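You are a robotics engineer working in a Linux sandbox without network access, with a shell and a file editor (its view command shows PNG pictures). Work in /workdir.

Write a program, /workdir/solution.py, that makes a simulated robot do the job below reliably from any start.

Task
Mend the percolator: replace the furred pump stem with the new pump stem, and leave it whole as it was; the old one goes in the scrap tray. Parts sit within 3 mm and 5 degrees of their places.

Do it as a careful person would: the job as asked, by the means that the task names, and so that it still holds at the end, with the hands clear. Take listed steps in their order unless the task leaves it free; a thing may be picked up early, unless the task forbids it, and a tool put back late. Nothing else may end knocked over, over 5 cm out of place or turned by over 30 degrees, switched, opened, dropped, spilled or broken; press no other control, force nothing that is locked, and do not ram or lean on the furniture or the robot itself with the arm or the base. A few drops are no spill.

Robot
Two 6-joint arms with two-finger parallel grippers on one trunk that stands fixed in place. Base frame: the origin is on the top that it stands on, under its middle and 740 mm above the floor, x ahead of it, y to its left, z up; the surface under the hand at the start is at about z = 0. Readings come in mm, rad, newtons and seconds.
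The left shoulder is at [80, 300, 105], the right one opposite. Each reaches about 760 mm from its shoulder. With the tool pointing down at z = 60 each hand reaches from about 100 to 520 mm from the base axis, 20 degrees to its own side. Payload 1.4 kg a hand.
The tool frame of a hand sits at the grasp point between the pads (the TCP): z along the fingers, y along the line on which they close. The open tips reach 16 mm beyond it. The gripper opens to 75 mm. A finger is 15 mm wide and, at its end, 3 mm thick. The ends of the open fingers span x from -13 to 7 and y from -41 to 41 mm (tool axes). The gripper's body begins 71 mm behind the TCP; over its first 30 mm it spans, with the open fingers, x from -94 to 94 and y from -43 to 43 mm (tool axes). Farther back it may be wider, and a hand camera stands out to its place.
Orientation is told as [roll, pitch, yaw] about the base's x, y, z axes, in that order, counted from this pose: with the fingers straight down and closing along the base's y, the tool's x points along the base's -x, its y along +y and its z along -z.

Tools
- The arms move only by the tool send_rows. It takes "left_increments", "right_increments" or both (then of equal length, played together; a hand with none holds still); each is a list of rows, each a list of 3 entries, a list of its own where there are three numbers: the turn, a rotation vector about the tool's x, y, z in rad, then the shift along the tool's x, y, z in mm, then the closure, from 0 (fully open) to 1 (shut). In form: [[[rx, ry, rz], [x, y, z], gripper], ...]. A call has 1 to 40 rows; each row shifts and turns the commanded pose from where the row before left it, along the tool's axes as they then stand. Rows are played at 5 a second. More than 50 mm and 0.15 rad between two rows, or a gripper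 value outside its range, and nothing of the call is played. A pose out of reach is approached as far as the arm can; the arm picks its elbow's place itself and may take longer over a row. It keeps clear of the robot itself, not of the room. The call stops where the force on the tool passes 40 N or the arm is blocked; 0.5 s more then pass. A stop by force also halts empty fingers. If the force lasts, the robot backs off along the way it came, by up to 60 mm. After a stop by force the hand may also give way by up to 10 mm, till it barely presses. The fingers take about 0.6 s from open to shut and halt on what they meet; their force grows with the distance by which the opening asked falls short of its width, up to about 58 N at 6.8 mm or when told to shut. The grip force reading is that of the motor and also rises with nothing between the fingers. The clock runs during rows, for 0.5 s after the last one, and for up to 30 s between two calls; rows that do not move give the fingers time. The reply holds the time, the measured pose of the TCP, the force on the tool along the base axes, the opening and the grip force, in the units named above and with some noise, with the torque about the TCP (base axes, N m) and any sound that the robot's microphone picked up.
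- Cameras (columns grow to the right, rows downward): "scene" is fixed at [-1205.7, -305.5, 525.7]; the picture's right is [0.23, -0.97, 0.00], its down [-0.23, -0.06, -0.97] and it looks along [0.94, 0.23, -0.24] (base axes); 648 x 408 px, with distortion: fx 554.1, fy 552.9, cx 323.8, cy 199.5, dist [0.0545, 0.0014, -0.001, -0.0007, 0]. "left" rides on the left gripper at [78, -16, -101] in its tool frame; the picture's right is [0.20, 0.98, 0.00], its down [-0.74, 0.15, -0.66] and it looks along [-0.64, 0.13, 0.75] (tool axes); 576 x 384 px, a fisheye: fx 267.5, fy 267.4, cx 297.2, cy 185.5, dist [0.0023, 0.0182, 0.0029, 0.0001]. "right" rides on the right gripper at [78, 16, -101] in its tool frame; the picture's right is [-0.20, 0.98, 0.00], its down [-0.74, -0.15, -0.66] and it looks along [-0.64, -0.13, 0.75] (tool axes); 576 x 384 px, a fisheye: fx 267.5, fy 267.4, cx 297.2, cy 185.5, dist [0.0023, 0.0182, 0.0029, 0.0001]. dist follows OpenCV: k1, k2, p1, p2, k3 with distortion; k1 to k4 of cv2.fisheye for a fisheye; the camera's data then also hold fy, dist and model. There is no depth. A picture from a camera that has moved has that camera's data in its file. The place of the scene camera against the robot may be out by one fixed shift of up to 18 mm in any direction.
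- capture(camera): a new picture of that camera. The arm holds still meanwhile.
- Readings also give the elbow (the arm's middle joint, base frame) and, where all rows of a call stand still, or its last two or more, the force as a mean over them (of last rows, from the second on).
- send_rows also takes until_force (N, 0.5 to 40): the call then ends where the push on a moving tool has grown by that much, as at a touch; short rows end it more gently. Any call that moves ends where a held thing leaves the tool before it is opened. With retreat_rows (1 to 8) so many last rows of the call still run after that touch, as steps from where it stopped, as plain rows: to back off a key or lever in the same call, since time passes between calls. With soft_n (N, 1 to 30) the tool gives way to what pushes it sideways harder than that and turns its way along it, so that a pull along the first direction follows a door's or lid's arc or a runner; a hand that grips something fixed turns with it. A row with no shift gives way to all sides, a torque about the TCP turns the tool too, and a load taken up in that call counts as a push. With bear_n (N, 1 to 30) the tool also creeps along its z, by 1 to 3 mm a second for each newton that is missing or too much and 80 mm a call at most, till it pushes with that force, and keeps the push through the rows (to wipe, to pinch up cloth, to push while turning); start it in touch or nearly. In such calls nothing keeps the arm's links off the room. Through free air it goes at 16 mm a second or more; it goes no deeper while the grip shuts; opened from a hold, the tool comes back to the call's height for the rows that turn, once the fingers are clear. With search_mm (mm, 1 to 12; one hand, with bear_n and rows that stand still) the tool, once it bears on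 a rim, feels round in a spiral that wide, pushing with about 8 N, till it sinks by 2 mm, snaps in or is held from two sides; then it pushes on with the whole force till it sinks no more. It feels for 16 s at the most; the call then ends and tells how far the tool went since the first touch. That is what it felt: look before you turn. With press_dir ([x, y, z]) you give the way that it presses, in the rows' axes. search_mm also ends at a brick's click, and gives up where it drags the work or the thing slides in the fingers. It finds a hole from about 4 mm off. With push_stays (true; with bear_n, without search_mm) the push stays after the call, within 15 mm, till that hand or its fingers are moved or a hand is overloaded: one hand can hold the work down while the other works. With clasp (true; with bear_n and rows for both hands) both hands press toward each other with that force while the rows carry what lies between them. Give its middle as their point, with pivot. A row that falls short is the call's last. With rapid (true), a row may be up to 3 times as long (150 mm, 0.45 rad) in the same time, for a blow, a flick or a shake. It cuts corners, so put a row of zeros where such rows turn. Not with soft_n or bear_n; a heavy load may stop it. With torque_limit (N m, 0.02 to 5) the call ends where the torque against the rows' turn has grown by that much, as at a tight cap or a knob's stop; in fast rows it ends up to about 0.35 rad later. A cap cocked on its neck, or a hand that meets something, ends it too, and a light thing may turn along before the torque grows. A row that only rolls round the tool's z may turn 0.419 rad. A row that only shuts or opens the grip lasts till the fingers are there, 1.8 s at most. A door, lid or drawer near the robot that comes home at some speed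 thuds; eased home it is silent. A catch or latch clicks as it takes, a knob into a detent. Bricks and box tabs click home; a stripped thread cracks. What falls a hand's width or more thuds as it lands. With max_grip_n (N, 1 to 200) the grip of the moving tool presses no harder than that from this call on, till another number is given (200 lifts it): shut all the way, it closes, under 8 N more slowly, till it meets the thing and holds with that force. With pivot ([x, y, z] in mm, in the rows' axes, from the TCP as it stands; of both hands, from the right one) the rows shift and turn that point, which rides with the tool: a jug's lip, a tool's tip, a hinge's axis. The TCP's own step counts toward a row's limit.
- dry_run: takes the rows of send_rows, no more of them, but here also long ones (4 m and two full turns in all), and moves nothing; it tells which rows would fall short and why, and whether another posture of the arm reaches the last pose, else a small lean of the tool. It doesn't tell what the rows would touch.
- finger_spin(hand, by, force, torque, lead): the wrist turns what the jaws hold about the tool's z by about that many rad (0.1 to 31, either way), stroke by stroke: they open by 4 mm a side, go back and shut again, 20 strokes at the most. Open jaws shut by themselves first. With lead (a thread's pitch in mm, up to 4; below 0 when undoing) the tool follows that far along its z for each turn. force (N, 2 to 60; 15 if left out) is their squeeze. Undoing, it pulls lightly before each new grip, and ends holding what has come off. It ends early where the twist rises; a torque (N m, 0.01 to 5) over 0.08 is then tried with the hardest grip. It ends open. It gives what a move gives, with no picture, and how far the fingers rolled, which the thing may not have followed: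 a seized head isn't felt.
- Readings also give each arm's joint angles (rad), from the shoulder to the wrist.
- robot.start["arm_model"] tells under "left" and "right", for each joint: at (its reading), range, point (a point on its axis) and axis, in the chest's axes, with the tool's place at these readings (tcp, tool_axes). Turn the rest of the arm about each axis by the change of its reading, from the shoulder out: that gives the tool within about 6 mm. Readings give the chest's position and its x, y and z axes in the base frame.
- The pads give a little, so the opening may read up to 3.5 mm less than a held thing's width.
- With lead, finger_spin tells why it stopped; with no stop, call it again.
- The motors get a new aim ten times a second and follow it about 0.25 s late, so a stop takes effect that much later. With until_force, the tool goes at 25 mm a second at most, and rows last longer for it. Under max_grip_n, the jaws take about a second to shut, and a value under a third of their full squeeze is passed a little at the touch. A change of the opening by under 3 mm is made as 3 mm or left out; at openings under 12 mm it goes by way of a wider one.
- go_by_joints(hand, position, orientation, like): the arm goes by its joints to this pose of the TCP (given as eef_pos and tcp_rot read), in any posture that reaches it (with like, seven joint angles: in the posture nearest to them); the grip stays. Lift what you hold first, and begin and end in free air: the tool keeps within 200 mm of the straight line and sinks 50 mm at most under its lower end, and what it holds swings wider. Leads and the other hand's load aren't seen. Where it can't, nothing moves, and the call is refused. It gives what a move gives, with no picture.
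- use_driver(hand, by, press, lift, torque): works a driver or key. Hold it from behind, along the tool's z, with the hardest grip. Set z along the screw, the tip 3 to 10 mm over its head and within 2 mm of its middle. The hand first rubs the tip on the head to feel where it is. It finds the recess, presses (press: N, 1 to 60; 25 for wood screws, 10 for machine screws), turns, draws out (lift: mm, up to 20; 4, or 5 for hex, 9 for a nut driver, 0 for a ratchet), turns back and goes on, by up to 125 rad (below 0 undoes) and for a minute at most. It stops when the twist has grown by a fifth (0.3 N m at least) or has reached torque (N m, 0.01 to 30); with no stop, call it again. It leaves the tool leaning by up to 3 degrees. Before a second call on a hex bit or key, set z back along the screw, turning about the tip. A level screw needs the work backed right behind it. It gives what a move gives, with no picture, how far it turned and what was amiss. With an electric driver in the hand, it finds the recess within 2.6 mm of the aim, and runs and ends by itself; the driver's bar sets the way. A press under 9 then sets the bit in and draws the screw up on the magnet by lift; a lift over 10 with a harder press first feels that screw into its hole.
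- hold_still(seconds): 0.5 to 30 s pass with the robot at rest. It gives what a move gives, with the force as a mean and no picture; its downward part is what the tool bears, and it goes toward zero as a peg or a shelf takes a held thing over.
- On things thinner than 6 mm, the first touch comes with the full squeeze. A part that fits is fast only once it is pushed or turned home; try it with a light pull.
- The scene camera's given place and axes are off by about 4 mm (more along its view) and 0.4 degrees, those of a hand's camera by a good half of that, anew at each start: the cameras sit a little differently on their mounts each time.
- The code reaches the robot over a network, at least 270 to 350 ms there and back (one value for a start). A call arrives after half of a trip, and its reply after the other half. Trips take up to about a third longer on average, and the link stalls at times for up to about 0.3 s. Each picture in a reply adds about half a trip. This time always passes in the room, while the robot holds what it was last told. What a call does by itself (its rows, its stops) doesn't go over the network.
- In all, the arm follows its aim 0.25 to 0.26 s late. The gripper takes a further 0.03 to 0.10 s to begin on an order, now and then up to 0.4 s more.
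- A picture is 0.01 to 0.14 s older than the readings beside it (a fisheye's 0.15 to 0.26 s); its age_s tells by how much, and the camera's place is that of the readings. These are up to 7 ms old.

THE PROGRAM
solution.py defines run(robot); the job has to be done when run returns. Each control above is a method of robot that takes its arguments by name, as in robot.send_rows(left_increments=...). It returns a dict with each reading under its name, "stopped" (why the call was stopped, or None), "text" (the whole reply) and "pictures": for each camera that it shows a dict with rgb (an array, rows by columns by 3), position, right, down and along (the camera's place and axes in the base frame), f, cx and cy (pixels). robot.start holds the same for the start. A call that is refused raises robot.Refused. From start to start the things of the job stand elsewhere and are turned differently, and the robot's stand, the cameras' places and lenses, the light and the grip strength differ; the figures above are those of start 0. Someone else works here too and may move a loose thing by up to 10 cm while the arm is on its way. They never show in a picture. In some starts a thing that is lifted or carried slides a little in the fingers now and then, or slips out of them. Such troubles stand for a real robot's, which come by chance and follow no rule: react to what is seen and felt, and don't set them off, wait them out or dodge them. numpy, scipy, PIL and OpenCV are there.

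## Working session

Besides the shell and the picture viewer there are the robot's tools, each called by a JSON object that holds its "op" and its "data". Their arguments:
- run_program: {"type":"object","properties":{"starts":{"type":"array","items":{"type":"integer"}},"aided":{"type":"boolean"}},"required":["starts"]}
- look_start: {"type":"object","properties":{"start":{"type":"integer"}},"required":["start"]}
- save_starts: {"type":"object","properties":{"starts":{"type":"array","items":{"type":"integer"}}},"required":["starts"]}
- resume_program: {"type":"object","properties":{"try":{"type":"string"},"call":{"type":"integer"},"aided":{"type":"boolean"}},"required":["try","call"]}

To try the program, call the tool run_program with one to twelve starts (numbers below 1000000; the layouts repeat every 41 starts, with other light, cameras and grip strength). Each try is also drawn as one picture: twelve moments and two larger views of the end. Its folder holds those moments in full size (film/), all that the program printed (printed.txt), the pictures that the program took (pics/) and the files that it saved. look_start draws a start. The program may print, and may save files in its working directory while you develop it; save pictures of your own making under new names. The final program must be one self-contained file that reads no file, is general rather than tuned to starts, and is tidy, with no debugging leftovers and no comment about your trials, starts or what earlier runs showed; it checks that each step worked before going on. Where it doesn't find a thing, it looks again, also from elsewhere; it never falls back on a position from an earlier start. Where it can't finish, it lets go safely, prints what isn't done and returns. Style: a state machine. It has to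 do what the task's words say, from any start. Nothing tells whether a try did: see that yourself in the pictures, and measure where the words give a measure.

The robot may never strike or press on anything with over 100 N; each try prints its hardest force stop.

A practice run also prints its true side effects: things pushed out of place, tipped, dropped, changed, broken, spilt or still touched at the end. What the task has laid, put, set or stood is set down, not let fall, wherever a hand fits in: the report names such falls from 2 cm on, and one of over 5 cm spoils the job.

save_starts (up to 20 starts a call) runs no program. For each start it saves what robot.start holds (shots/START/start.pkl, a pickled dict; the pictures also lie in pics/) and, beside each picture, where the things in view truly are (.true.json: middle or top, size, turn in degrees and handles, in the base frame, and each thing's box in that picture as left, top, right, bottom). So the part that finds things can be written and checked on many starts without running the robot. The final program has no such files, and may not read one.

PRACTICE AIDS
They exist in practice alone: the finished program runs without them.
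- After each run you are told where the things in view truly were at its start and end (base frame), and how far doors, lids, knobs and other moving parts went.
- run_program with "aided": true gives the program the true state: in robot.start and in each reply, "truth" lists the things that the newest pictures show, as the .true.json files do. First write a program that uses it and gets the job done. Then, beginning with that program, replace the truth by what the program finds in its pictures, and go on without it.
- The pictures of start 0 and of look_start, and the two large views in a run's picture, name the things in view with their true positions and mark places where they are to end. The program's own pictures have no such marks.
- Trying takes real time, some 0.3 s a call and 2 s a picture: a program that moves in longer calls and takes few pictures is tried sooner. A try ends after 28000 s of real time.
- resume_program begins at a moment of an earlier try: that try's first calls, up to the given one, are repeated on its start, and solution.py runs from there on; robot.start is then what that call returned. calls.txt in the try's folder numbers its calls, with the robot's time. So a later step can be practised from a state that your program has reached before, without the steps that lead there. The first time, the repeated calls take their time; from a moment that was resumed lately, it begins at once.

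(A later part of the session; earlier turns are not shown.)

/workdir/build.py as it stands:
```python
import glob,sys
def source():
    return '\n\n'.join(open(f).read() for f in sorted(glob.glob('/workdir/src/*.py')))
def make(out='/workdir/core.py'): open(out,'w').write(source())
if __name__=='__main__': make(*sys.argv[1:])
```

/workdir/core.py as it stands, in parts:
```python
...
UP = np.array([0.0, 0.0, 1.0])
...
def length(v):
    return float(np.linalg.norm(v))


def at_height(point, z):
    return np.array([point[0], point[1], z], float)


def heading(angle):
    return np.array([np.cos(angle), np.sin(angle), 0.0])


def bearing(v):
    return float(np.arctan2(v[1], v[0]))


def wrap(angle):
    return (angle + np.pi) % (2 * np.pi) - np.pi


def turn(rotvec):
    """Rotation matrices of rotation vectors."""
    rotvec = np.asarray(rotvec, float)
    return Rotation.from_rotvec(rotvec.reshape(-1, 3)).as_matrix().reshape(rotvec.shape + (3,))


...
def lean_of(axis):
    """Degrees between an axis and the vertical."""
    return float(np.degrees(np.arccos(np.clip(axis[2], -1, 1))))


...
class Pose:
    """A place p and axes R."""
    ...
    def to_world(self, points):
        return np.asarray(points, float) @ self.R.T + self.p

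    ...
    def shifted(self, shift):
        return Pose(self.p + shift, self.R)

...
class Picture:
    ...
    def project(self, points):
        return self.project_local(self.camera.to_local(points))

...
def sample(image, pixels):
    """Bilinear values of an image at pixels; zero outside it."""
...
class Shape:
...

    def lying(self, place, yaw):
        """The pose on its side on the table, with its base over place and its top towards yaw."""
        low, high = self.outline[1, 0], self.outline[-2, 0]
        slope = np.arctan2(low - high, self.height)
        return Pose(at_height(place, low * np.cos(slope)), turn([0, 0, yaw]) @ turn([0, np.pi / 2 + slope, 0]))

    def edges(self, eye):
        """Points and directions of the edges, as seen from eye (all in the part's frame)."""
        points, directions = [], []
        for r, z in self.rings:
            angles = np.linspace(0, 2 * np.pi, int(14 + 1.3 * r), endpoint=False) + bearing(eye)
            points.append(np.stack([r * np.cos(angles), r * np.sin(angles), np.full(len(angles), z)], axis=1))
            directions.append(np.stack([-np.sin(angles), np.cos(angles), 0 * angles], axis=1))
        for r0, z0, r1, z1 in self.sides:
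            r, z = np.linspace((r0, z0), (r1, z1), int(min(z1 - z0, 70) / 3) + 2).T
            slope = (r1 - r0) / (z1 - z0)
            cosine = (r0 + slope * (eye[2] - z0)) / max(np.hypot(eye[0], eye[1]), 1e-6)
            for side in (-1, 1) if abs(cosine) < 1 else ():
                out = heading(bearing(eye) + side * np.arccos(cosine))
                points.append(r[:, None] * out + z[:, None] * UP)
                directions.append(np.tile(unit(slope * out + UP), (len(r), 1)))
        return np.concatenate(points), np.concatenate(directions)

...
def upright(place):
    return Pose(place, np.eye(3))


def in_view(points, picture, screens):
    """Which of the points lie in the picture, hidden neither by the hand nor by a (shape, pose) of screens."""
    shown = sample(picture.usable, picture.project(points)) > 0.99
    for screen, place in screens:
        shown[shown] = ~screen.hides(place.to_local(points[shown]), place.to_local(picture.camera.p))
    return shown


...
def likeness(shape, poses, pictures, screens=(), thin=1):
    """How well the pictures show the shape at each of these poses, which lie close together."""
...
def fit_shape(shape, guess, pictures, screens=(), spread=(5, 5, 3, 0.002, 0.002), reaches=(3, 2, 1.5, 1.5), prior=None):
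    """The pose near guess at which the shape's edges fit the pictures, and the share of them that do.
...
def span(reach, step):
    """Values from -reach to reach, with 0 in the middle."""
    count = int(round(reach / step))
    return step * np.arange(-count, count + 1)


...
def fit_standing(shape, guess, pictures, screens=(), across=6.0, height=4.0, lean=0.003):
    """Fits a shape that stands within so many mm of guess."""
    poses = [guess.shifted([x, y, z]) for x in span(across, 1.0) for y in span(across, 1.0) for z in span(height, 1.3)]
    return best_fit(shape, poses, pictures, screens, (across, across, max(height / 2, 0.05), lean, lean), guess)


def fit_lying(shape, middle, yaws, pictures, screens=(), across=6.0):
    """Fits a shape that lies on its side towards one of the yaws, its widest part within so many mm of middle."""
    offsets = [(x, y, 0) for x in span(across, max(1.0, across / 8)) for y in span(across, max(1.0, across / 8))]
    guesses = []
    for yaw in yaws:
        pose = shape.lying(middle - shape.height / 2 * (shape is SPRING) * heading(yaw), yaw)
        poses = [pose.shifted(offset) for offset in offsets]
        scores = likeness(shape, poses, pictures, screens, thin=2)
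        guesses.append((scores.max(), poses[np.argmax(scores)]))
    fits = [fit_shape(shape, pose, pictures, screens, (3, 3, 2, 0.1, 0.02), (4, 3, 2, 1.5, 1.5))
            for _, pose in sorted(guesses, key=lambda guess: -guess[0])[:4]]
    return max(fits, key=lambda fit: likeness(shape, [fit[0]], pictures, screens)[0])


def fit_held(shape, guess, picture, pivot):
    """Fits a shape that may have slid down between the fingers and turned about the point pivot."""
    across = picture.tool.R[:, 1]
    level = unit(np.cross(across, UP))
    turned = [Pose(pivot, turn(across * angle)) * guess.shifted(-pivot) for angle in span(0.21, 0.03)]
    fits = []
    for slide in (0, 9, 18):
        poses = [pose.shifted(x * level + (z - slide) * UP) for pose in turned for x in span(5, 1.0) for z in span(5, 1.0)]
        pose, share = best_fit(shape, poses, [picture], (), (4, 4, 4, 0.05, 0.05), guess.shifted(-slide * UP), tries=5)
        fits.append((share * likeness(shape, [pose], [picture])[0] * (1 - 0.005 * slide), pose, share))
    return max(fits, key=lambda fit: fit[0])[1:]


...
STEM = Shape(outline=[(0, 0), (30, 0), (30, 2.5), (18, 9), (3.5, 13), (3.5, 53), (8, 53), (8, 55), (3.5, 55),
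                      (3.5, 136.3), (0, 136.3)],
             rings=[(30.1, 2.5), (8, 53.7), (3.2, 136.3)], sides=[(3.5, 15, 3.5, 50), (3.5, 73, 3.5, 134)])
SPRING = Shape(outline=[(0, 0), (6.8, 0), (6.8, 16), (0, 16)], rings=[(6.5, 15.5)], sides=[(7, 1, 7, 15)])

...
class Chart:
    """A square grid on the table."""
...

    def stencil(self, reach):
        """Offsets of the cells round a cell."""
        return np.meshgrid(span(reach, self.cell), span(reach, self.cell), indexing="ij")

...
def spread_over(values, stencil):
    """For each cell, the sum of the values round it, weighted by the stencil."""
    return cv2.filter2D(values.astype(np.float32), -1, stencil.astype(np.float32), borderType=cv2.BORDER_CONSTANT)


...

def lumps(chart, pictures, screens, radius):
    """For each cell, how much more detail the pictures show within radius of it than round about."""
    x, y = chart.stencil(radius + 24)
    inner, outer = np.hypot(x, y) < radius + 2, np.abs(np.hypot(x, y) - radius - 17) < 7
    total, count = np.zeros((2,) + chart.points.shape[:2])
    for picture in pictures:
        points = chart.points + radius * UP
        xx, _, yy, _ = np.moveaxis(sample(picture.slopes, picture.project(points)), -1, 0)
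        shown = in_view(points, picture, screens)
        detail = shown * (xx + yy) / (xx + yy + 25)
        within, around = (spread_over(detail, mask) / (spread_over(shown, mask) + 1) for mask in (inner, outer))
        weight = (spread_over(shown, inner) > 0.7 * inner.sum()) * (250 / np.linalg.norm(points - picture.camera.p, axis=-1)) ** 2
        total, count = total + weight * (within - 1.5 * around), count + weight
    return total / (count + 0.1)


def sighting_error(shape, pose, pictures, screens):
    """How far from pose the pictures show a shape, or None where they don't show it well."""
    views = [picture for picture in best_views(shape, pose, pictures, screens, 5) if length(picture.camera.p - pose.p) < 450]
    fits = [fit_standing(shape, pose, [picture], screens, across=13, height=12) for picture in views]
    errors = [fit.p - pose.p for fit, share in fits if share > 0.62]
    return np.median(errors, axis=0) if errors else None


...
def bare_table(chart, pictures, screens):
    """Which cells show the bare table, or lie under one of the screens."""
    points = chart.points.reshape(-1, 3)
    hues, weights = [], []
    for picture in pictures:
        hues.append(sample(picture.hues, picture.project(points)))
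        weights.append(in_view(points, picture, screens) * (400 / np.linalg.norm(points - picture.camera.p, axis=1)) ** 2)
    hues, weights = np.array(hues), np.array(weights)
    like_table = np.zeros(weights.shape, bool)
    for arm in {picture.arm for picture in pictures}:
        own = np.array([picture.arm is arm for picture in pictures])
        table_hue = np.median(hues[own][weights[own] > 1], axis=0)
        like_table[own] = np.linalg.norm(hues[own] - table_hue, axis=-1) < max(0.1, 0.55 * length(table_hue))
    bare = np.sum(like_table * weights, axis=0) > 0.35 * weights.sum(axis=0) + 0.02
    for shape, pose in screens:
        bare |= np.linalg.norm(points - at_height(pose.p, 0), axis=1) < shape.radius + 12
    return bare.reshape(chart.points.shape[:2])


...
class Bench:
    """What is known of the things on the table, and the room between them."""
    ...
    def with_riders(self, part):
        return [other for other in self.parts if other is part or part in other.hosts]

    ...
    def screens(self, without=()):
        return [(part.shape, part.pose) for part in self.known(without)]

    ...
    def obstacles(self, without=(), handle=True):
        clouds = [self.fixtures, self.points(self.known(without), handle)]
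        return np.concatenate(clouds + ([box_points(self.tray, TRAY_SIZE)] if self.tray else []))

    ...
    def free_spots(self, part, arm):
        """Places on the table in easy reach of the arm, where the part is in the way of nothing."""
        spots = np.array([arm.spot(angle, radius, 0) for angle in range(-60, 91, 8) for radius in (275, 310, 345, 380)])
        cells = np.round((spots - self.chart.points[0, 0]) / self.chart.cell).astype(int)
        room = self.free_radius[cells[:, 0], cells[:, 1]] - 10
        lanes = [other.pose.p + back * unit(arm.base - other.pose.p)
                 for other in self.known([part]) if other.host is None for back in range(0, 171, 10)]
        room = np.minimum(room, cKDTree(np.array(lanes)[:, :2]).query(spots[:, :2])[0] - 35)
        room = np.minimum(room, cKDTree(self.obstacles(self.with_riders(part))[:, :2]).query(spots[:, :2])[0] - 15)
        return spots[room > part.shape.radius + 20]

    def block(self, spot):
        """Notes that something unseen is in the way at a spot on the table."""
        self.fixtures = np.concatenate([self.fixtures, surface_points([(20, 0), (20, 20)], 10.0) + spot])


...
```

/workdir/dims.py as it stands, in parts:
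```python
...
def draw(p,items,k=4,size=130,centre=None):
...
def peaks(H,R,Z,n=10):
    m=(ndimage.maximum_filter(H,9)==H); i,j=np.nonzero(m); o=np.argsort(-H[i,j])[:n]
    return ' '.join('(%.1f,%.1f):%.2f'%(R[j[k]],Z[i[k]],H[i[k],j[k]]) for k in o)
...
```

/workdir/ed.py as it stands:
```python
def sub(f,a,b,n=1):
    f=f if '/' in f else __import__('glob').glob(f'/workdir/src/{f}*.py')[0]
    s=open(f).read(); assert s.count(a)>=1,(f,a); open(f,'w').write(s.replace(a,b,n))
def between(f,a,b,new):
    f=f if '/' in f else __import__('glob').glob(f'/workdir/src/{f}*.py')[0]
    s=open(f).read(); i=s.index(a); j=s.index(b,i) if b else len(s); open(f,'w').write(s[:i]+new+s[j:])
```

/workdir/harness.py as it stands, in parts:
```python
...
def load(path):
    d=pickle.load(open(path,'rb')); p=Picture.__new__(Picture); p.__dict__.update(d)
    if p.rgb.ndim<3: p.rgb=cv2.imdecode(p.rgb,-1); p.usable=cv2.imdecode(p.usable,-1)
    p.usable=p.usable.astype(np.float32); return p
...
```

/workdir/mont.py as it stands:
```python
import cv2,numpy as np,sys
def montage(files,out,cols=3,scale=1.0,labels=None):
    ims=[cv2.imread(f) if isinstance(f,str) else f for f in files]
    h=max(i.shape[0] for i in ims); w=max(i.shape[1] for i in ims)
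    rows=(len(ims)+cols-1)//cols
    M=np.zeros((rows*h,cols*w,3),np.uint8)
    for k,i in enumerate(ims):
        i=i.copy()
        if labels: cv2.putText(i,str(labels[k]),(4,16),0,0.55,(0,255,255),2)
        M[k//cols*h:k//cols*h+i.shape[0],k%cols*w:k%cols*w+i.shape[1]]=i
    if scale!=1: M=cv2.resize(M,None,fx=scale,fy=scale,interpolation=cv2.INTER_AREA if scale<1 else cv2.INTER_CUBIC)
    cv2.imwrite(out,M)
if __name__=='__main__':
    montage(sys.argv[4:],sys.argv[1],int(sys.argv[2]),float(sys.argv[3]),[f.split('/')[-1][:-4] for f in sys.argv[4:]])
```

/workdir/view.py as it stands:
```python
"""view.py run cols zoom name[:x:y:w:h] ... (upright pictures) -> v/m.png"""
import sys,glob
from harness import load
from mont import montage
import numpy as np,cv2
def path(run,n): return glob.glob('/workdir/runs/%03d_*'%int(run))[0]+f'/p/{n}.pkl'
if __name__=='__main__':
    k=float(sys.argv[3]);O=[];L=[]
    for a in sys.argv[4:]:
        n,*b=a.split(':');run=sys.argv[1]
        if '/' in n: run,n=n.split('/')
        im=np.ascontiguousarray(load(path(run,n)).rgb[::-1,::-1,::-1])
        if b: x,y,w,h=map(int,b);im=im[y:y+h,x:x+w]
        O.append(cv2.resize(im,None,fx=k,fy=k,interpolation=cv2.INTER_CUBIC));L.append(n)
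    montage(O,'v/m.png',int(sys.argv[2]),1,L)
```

View /workdir/v/m.png

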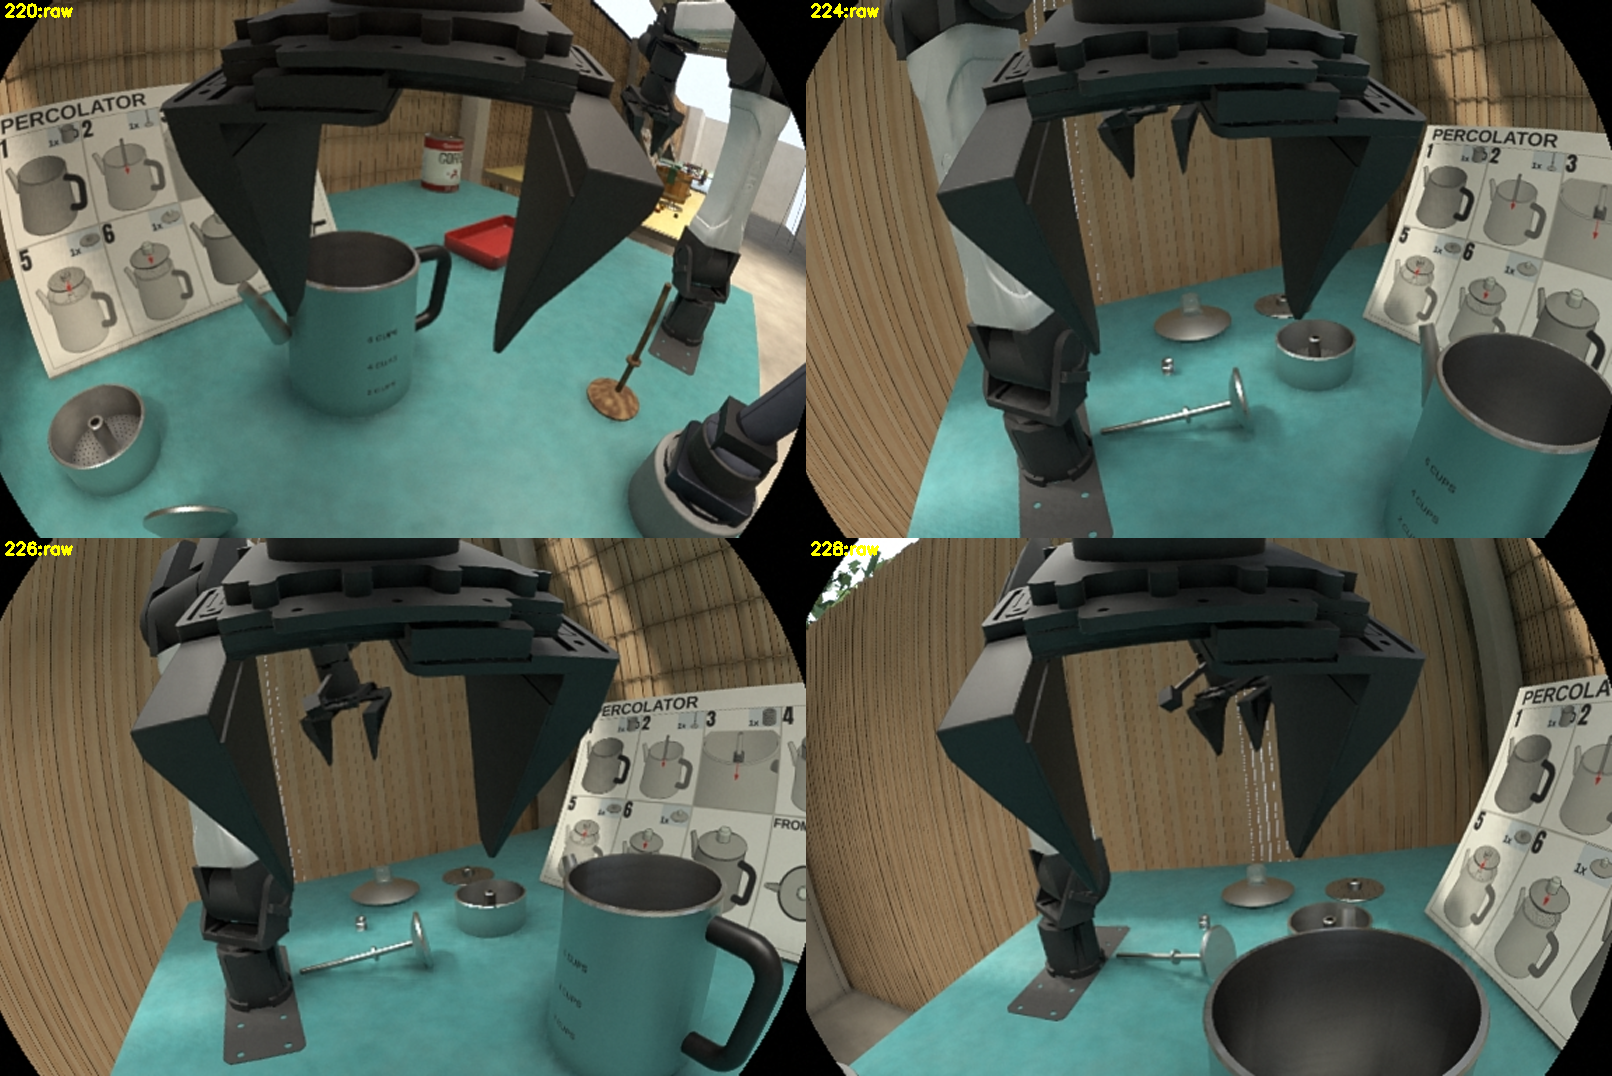

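```bash
cd /workdir && cat > /tmp/e.py <<'E'
from ed import *
sub('26',"rings=[(6.5, 15.5)]","rings=[(6.5, 15.5), (6.5, 0.5)]")
between('25','    def lying(self','    def edges(self','''    def lying(self, place, yaw):
        """The pose on its side on the table, with its middle over place and its top towards yaw."""
        low, high = self.outline[1, 0], self.outline[-2, 0]
        slope = np.arctan2(low - high, self.height)
        return Pose(at_height(place - self.height / 2 * np.cos(slope) * heading(yaw), low * np.cos(slope)),
                    turn([0, 0, yaw]) @ turn([0, np.pi / 2 + slope, 0]))

''')
between('25','def fit_lying(','def fit_held(','''def fit_lying(shape, guess, pictures, screens=()):
    """Fits a shape that lies near guess; the shorter it is, the more it may be turned from there."""
    middle, yaw = guess.to_world(shape.height / 2 * UP), bearing(guess.R[:, 2])
    offsets = [x * heading(yaw) + y * heading(yaw + np.pi / 2)
               for x in span(5 + shape.height / 8, 1.5) for y in span(6, 1.2)]
    guesses = []
    for angle in yaw + span(min(24 / shape.height, np.pi / 2), 3 / shape.height):
        pose = shape.lying(middle, angle)
        scores = likeness(shape, [pose.shifted(offset) for offset in offsets], pictures, screens, thin=2)
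        guesses.append((scores.max(), pose.shifted(offsets[np.argmax(scores)])))
    fits = [fit_shape(shape, pose, pictures, screens, (3, 3, 2, 0.1, 0.02))
            for _, pose in sorted(guesses, key=lambda entry: -entry[0])[:4]]
    return max(fits, key=lambda fit: likeness(shape, [fit[0]], pictures, screens)[0])


def fit_spring(place, pictures, screens):
    """Fits the spring, which stands or lies on the table near place."""
    fits = [fit_standing(SPRING, upright(at_height(place, 0)), pictures, screens, height=2.6),
            fit_lying(SPRING, SPRING.lying(place, 0), pictures, screens)]
    return max(fits, key=lambda fit: likeness(SPRING, [fit[0]], pictures, screens)[0])


''')
between('45','def lumps(','def sighting_error(','''def detail_over(chart, z, picture, screens):
    """For each cell, how much detail the picture shows at height z over it, and whether that is in view."""
    points = chart.points + z * UP
    xx, _, yy, _ = np.moveaxis(sample(picture.slopes, picture.project(points)), -1, 0)
    shown = in_view(points, picture, screens)
    return shown * (xx + yy) / (xx + yy + 25), shown


def search_spring(chart, free, picture, screens):
    """Seeks the spring on the free cells, as a speck of detail. Returns its pose and share of fitting edges."""
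    detail, shown = detail_over(chart, SPRING.radius, picture, screens)
    off = np.hypot(*chart.stencil(32))
    within, around = (spread_over(detail, mask) / (spread_over(shown, mask) + 0.1 * mask.sum())
                      for mask in (off < 10, np.abs(off - 25) < 7))
    score = free * (within - 1.5 * around)
    fits = []
    for place in chart.peaks(score, 3, 20):
        pose, share = fit_spring(place, [picture], screens)
        fits.append((pose, share * min(score[chart.cell_of(place)] / 0.45, 1)))
    return max(fits, key=lambda fit: fit[1] * likeness(SPRING, [fit[0]], [picture], screens)[0])


def search_toppled(chart, free, picture, screens):
    """Seeks a stem that lies on the free cells, as a streak of detail. Returns its pose and share of fitting edges."""
    rod = STEM.lying(np.zeros(3), 0).to_world(np.arange(20, 131, 18)[:, None] * UP)
    layers = [ndimage.gaussian_filter(detail_over(chart, z, picture, screens)[0], 1.0) for z in rod[:, 2]]
    yaws, scores = np.radians(np.arange(0, 360, 3)), []
    for yaw in yaws:
        contrasts = []
        for layer, along in zip(layers, rod[:, 0]):
            on, left, right = (np.roll(layer, -np.round(turn([0, 0, yaw]) @ [along, side, 0] / chart.cell).astype(int)[:2],
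                                       (0, 1)) for side in (0, 13, -13))
            contrasts.append(on - np.maximum(left, right))
        scores.append(free * (np.mean(contrasts, axis=0) + np.min(contrasts, axis=0)))
    scores, fits = np.array(scores), []
    for _ in range(4):
        i, *cell = np.unravel_index(np.argmax(scores), scores.shape)
        place = chart.points[tuple(cell)]
        fits.append(fit_lying(STEM, STEM.lying(place, yaws[i]), [picture], screens))
        scores[(np.abs(wrap(yaws - yaws[i])) < 0.3)[:, None, None] & (np.linalg.norm(chart.points - place, axis=-1) < 30)] = -1
    return max(fits, key=lambda fit: fit[1])


''')
sub('45','    def stencil(self','''    def cell_of(self, points):
        """The indices of the cells under the points."""
        cells = np.round((points - self.points[0, 0])[..., :2] / self.cell).astype(int)
        return tuple(np.moveaxis(np.clip(cells, 0, len(self.points) - 1), -1, 0))

    def stencil(self''')
sub('50','''        cells = np.round((spots - self.chart.points[0, 0]) / self.chart.cell).astype(int)
        room = self.free_radius[cells[:, 0], cells[:, 1]] - 10
''','''        room = self.free_radius[self.chart.cell_of(spots)] - 10
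''')
sub('50','    def block(self','''    def open_table(self, chart, part):
        """Which cells of a chart are bare table, save for this part."""
        gaps = cKDTree(self.obstacles(self.with_riders(part))[:, :2]).query(chart.points[..., :2], distance_upper_bound=9)[0]
        return (self.free_radius[self.chart.cell_of(chart.points)] > 0) & (gaps > 8)

    def block(self''')
E
python /tmp/e.py 2>&1 || (cp /tmp/e.py e_tmp.py; python e_tmp.py); python build.py
cat > t_lie.py <<'E'
from dims import *
import time
O=[];L=[]
for run,ck,ns,key in (('032_start18',144,(144,146,148,150,154,156),'spring'),('034_start18',220,(220,224,226,228),'spring'),('034_start18',220,(220,224,226,228),'new')):
  W,(J,_)=pickle.load(open(f'runs/{run}/ck_{ck}.pkl','rb')); B=J.bench; part=getattr(B,key)
  for q,f in zip(B.parts,Bench(J.arms).parts): q.shape=f.shape
  B.spring.host=None; B.spring.place=None
  if run[2]=='4': B.new.place=None
  scr=B.screens([part])
  for n in ns:
    p=load(f'runs/{run}/p/{n}.pkl'); t=time.time(); ch=Chart(p.camera.p,420,3.0); free=B.open_table(ch,part)
    pose,q=(search_spring if key=='spring' else search_toppled)(ch,free,p,scr)
    print(n,key,pose.to_world([0,0,part.shape.height/2]),'yaw %.0f lean %.0f q %.2f like %.2f t %.1f'%(np.degrees(bearing(pose.R[:,2])),lean_of(pose.R[:,2]),q,likeness(part.shape,[pose],[p],scr)[0],time.time()-t))
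    if run[2]=='4': O.append(draw(p,[(part.shape,pose)],*((8,44) if key=='spring' else (2,176)))); L.append(str(n))
montage(O,'v/m.png',4,1,L)
E
python t_lie.py
```

```text
144 spring [344.3 187.3   7. ] yaw -20 lean 90 q 0.74 like 0.47 t 0.5
146 spring [346.2 185.1   5.6] yaw -19 lean 89 q 0.76 like 0.52 t 0.4
148 spring [445.5 -13.4   9.4] yaw -83 lean 91 q 0.57 like 0.44 t 0.4
150 spring [343.7 184.6   6.9] yaw -16 lean 90 q 0.74 like 0.46 t 0.4
154 spring [347.5 182.7   5.5] yaw -15 lean 90 q 0.72 like 0.47 t 0.4
156 spring [346.8 182.5   6.8] yaw -21 lean 89 q 0.73 like 0.47 t 0.4
220 spring [ 104.6 -155.2    5.9] yaw -61 lean 90 q 0.67 like 0.44 t 0.4
224 spring [404.8 338.8   7.4] yaw 72 lean 90 q 0.76 like 0.46 t 0.4
226 spring [413.6 360.7   5.3] yaw 75 lean 90 q 0.72 like 0.45 t 0.4
228 spring [ 86.4 204.7   6.9] yaw 87 lean 90 q 0.38 like 0.29 t 0.4
220 new [452.2 311.9  17.3] yaw 77 lean 101 q 0.61 like 0.38 t 1.0
224 new [166.3 295.5  15.8] yaw 160 lean 101 q 0.69 like 0.52 t 0.9
226 new [363.7  13.8  15.4] yaw 11 lean 101 q 0.42 like 0.41 t 0.9
228 new [-62.1 278.6  15.6] yaw -118 lean 100 q 0.34 like 0.31 t 1.0
```

View /workdir/v/m.png

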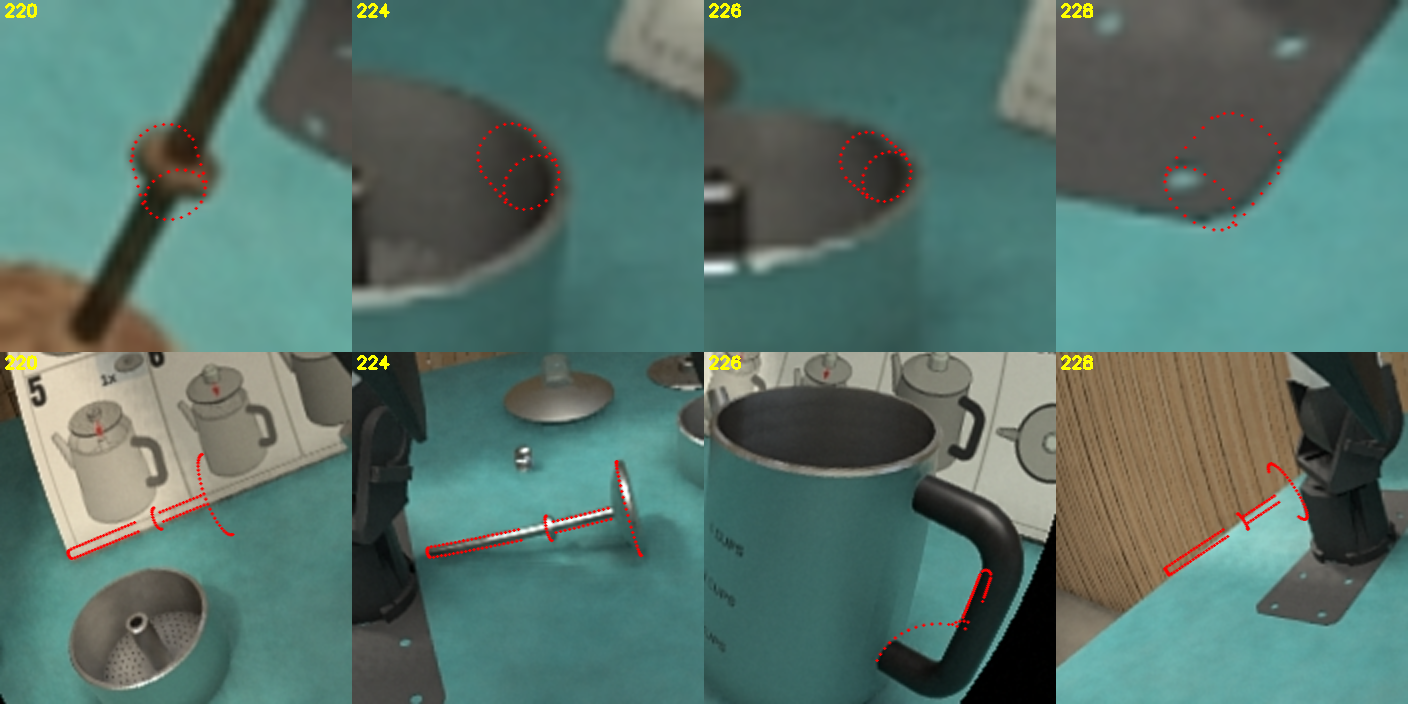

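```bash
cd /workdir && cat > e_tmp.py <<'E'
from ed import *
between('45','def detail_over(','def sighting_error(','''def like_table(hues, table_hue):
    return np.linalg.norm(hues - table_hue, axis=-1) < max(0.1, 0.55 * length(table_hue))


def detail_over(chart, z, free, picture, screens):
    """For each cell, how much detail shows at height z over it, how unlike the table it looks, and if it is in view."""
    points = chart.points + z * UP
    pixels = picture.project(points)
    xx, _, yy, _ = np.moveaxis(sample(picture.slopes, pixels), -1, 0)
    shown = ndimage.binary_erosion(in_view(points, picture, screens), iterations=3)
    hues = sample(picture.hues, pixels)
    odd = ~like_table(hues, np.median(hues[shown & free], axis=0) if np.any(shown & free) else np.zeros(2))
    detail = shown * (xx + yy) / (xx + yy + 25)
    return detail, np.maximum(detail, shown * odd), shown


def search_spring(chart, free, picture, screens):
    """Seeks the spring on the free cells, as a speck on the table. Returns its pose and share of fitting edges."""
    detail, odd, shown = detail_over(chart, SPRING.radius, free, picture, screens)
    off = np.hypot(*chart.stencil(32))
    within, around = off < 10, np.abs(off - 25) < 7
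    score = free * (spread_over(detail, within) / within.sum()
                    - 1.5 * spread_over(odd + 0.1 * ~shown, around) / around.sum())
    fits = []
    for place in chart.peaks(score, 3, 20):
        pose, share = fit_spring(place, [picture], screens)
        fits.append((pose, share * min(score[chart.cell_of(place)] / 0.35, 1)))
    return max(fits, key=lambda fit: fit[1] * likeness(SPRING, [fit[0]], [picture], screens)[0])


def search_toppled(chart, free, picture, screens):
    """Seeks a stem that lies on the free cells, as a streak on the table. Returns its pose and share of fitting edges."""
    rod = STEM.lying(np.zeros(3), 0).to_world(np.arange(30, 131, 20)[:, None] * UP)
    layers = [ndimage.gaussian_filter(np.dstack(detail_over(chart, z, free, picture, screens)[:2]), (1, 1, 0))
              for z in rod[:, 2]]
    yaws, scores = np.radians(np.arange(0, 360, 3)), []
    for yaw in yaws:
        contrasts = []
        for layer, along in zip(layers, rod[:, 0]):
            steps = np.array([[along, side, 0] for side in (0, 15, -15)]) @ turn([0, 0, yaw]).T / chart.cell
            on, left, right = (np.roll(layer, -step[:2], (0, 1)) for step in np.round(steps).astype(int))
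            contrasts.append(on[..., 0] - np.maximum(left, right)[..., 1])
        scores.append(free * np.mean(contrasts, axis=0))
    scores, fits = np.array(scores), []
    for _ in range(4):
        i, *cell = best = np.unravel_index(np.argmax(scores), scores.shape)
        place = chart.points[tuple(cell)]
        pose, share = fit_lying(STEM, STEM.lying(place, yaws[i]), [picture], screens)
        fits.append((pose, share * min(scores[best] / 0.35, 1)))
        scores[(np.abs(wrap(yaws - yaws[i])) < 0.3)[:, None, None] & (np.linalg.norm(chart.points - place, axis=-1) < 30)] = -1
    return max(fits, key=lambda fit: fit[1])


''')
sub('45','''    like_table = np.zeros(weights.shape, bool)''','''    plain = np.zeros(weights.shape, bool)''')
sub('45','''        table_hue = np.median(hues[own][weights[own] > 1], axis=0)
        like_table[own] = np.linalg.norm(hues[own] - table_hue, axis=-1) < max(0.1, 0.55 * length(table_hue))
    bare = np.sum(like_table * weights''','''        plain[own] = like_table(hues[own], np.median(hues[own][weights[own] > 1], axis=0))
    bare = np.sum(plain * weights''')
E
python e_tmp.py; python build.py; python t_lie.py
```

```text
144 spring [344.3 187.3   7. ] yaw -20 lean 90 q 0.74 like 0.47 t 0.4
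146 spring [346.2 185.1   5.6] yaw -19 lean 89 q 0.76 like 0.52 t 0.4
148 spring [445.  -12.5   9.9] yaw -89 lean 90 q 0.72 like 0.44 t 0.4
150 spring [343.7 184.6   6.9] yaw -16 lean 90 q 0.74 like 0.46 t 0.4
154 spring [347.4 182.6   5.6] yaw -17 lean 89 q 0.66 like 0.47 t 0.4
156 spring [346.3 182.2   7.3] yaw -21 lean 89 q 0.73 like 0.46 t 0.4
220 spring [ 410.5 -136.4    8. ] yaw -69 lean 90 q 0.50 like 0.43 t 0.4
224 spring [191.6 394.6   7.6] yaw 55 lean 0 q 0.64 like 0.37 t 0.4
226 spring [246.1 342.    5.5] yaw 69 lean 90 q 0.54 like 0.39 t 0.4
228 spring [-47.1 382.4   6.2] yaw -52 lean 90 q 0.44 like 0.35 t 0.4
220 new [309.1 -25.6  15.1] yaw -56 lean 101 q 0.43 like 0.34 t 0.9
224 new [166.4 295.9  15.5] yaw 160 lean 101 q 0.69 like 0.52 t 0.9
226 new [165.9 293.7  16.6] yaw 160 lean 102 q 0.70 like 0.53 t 0.9
228 new [166.  295.5  16.3] yaw 163 lean 100 q 0.70 like 0.55 t 0.9
```

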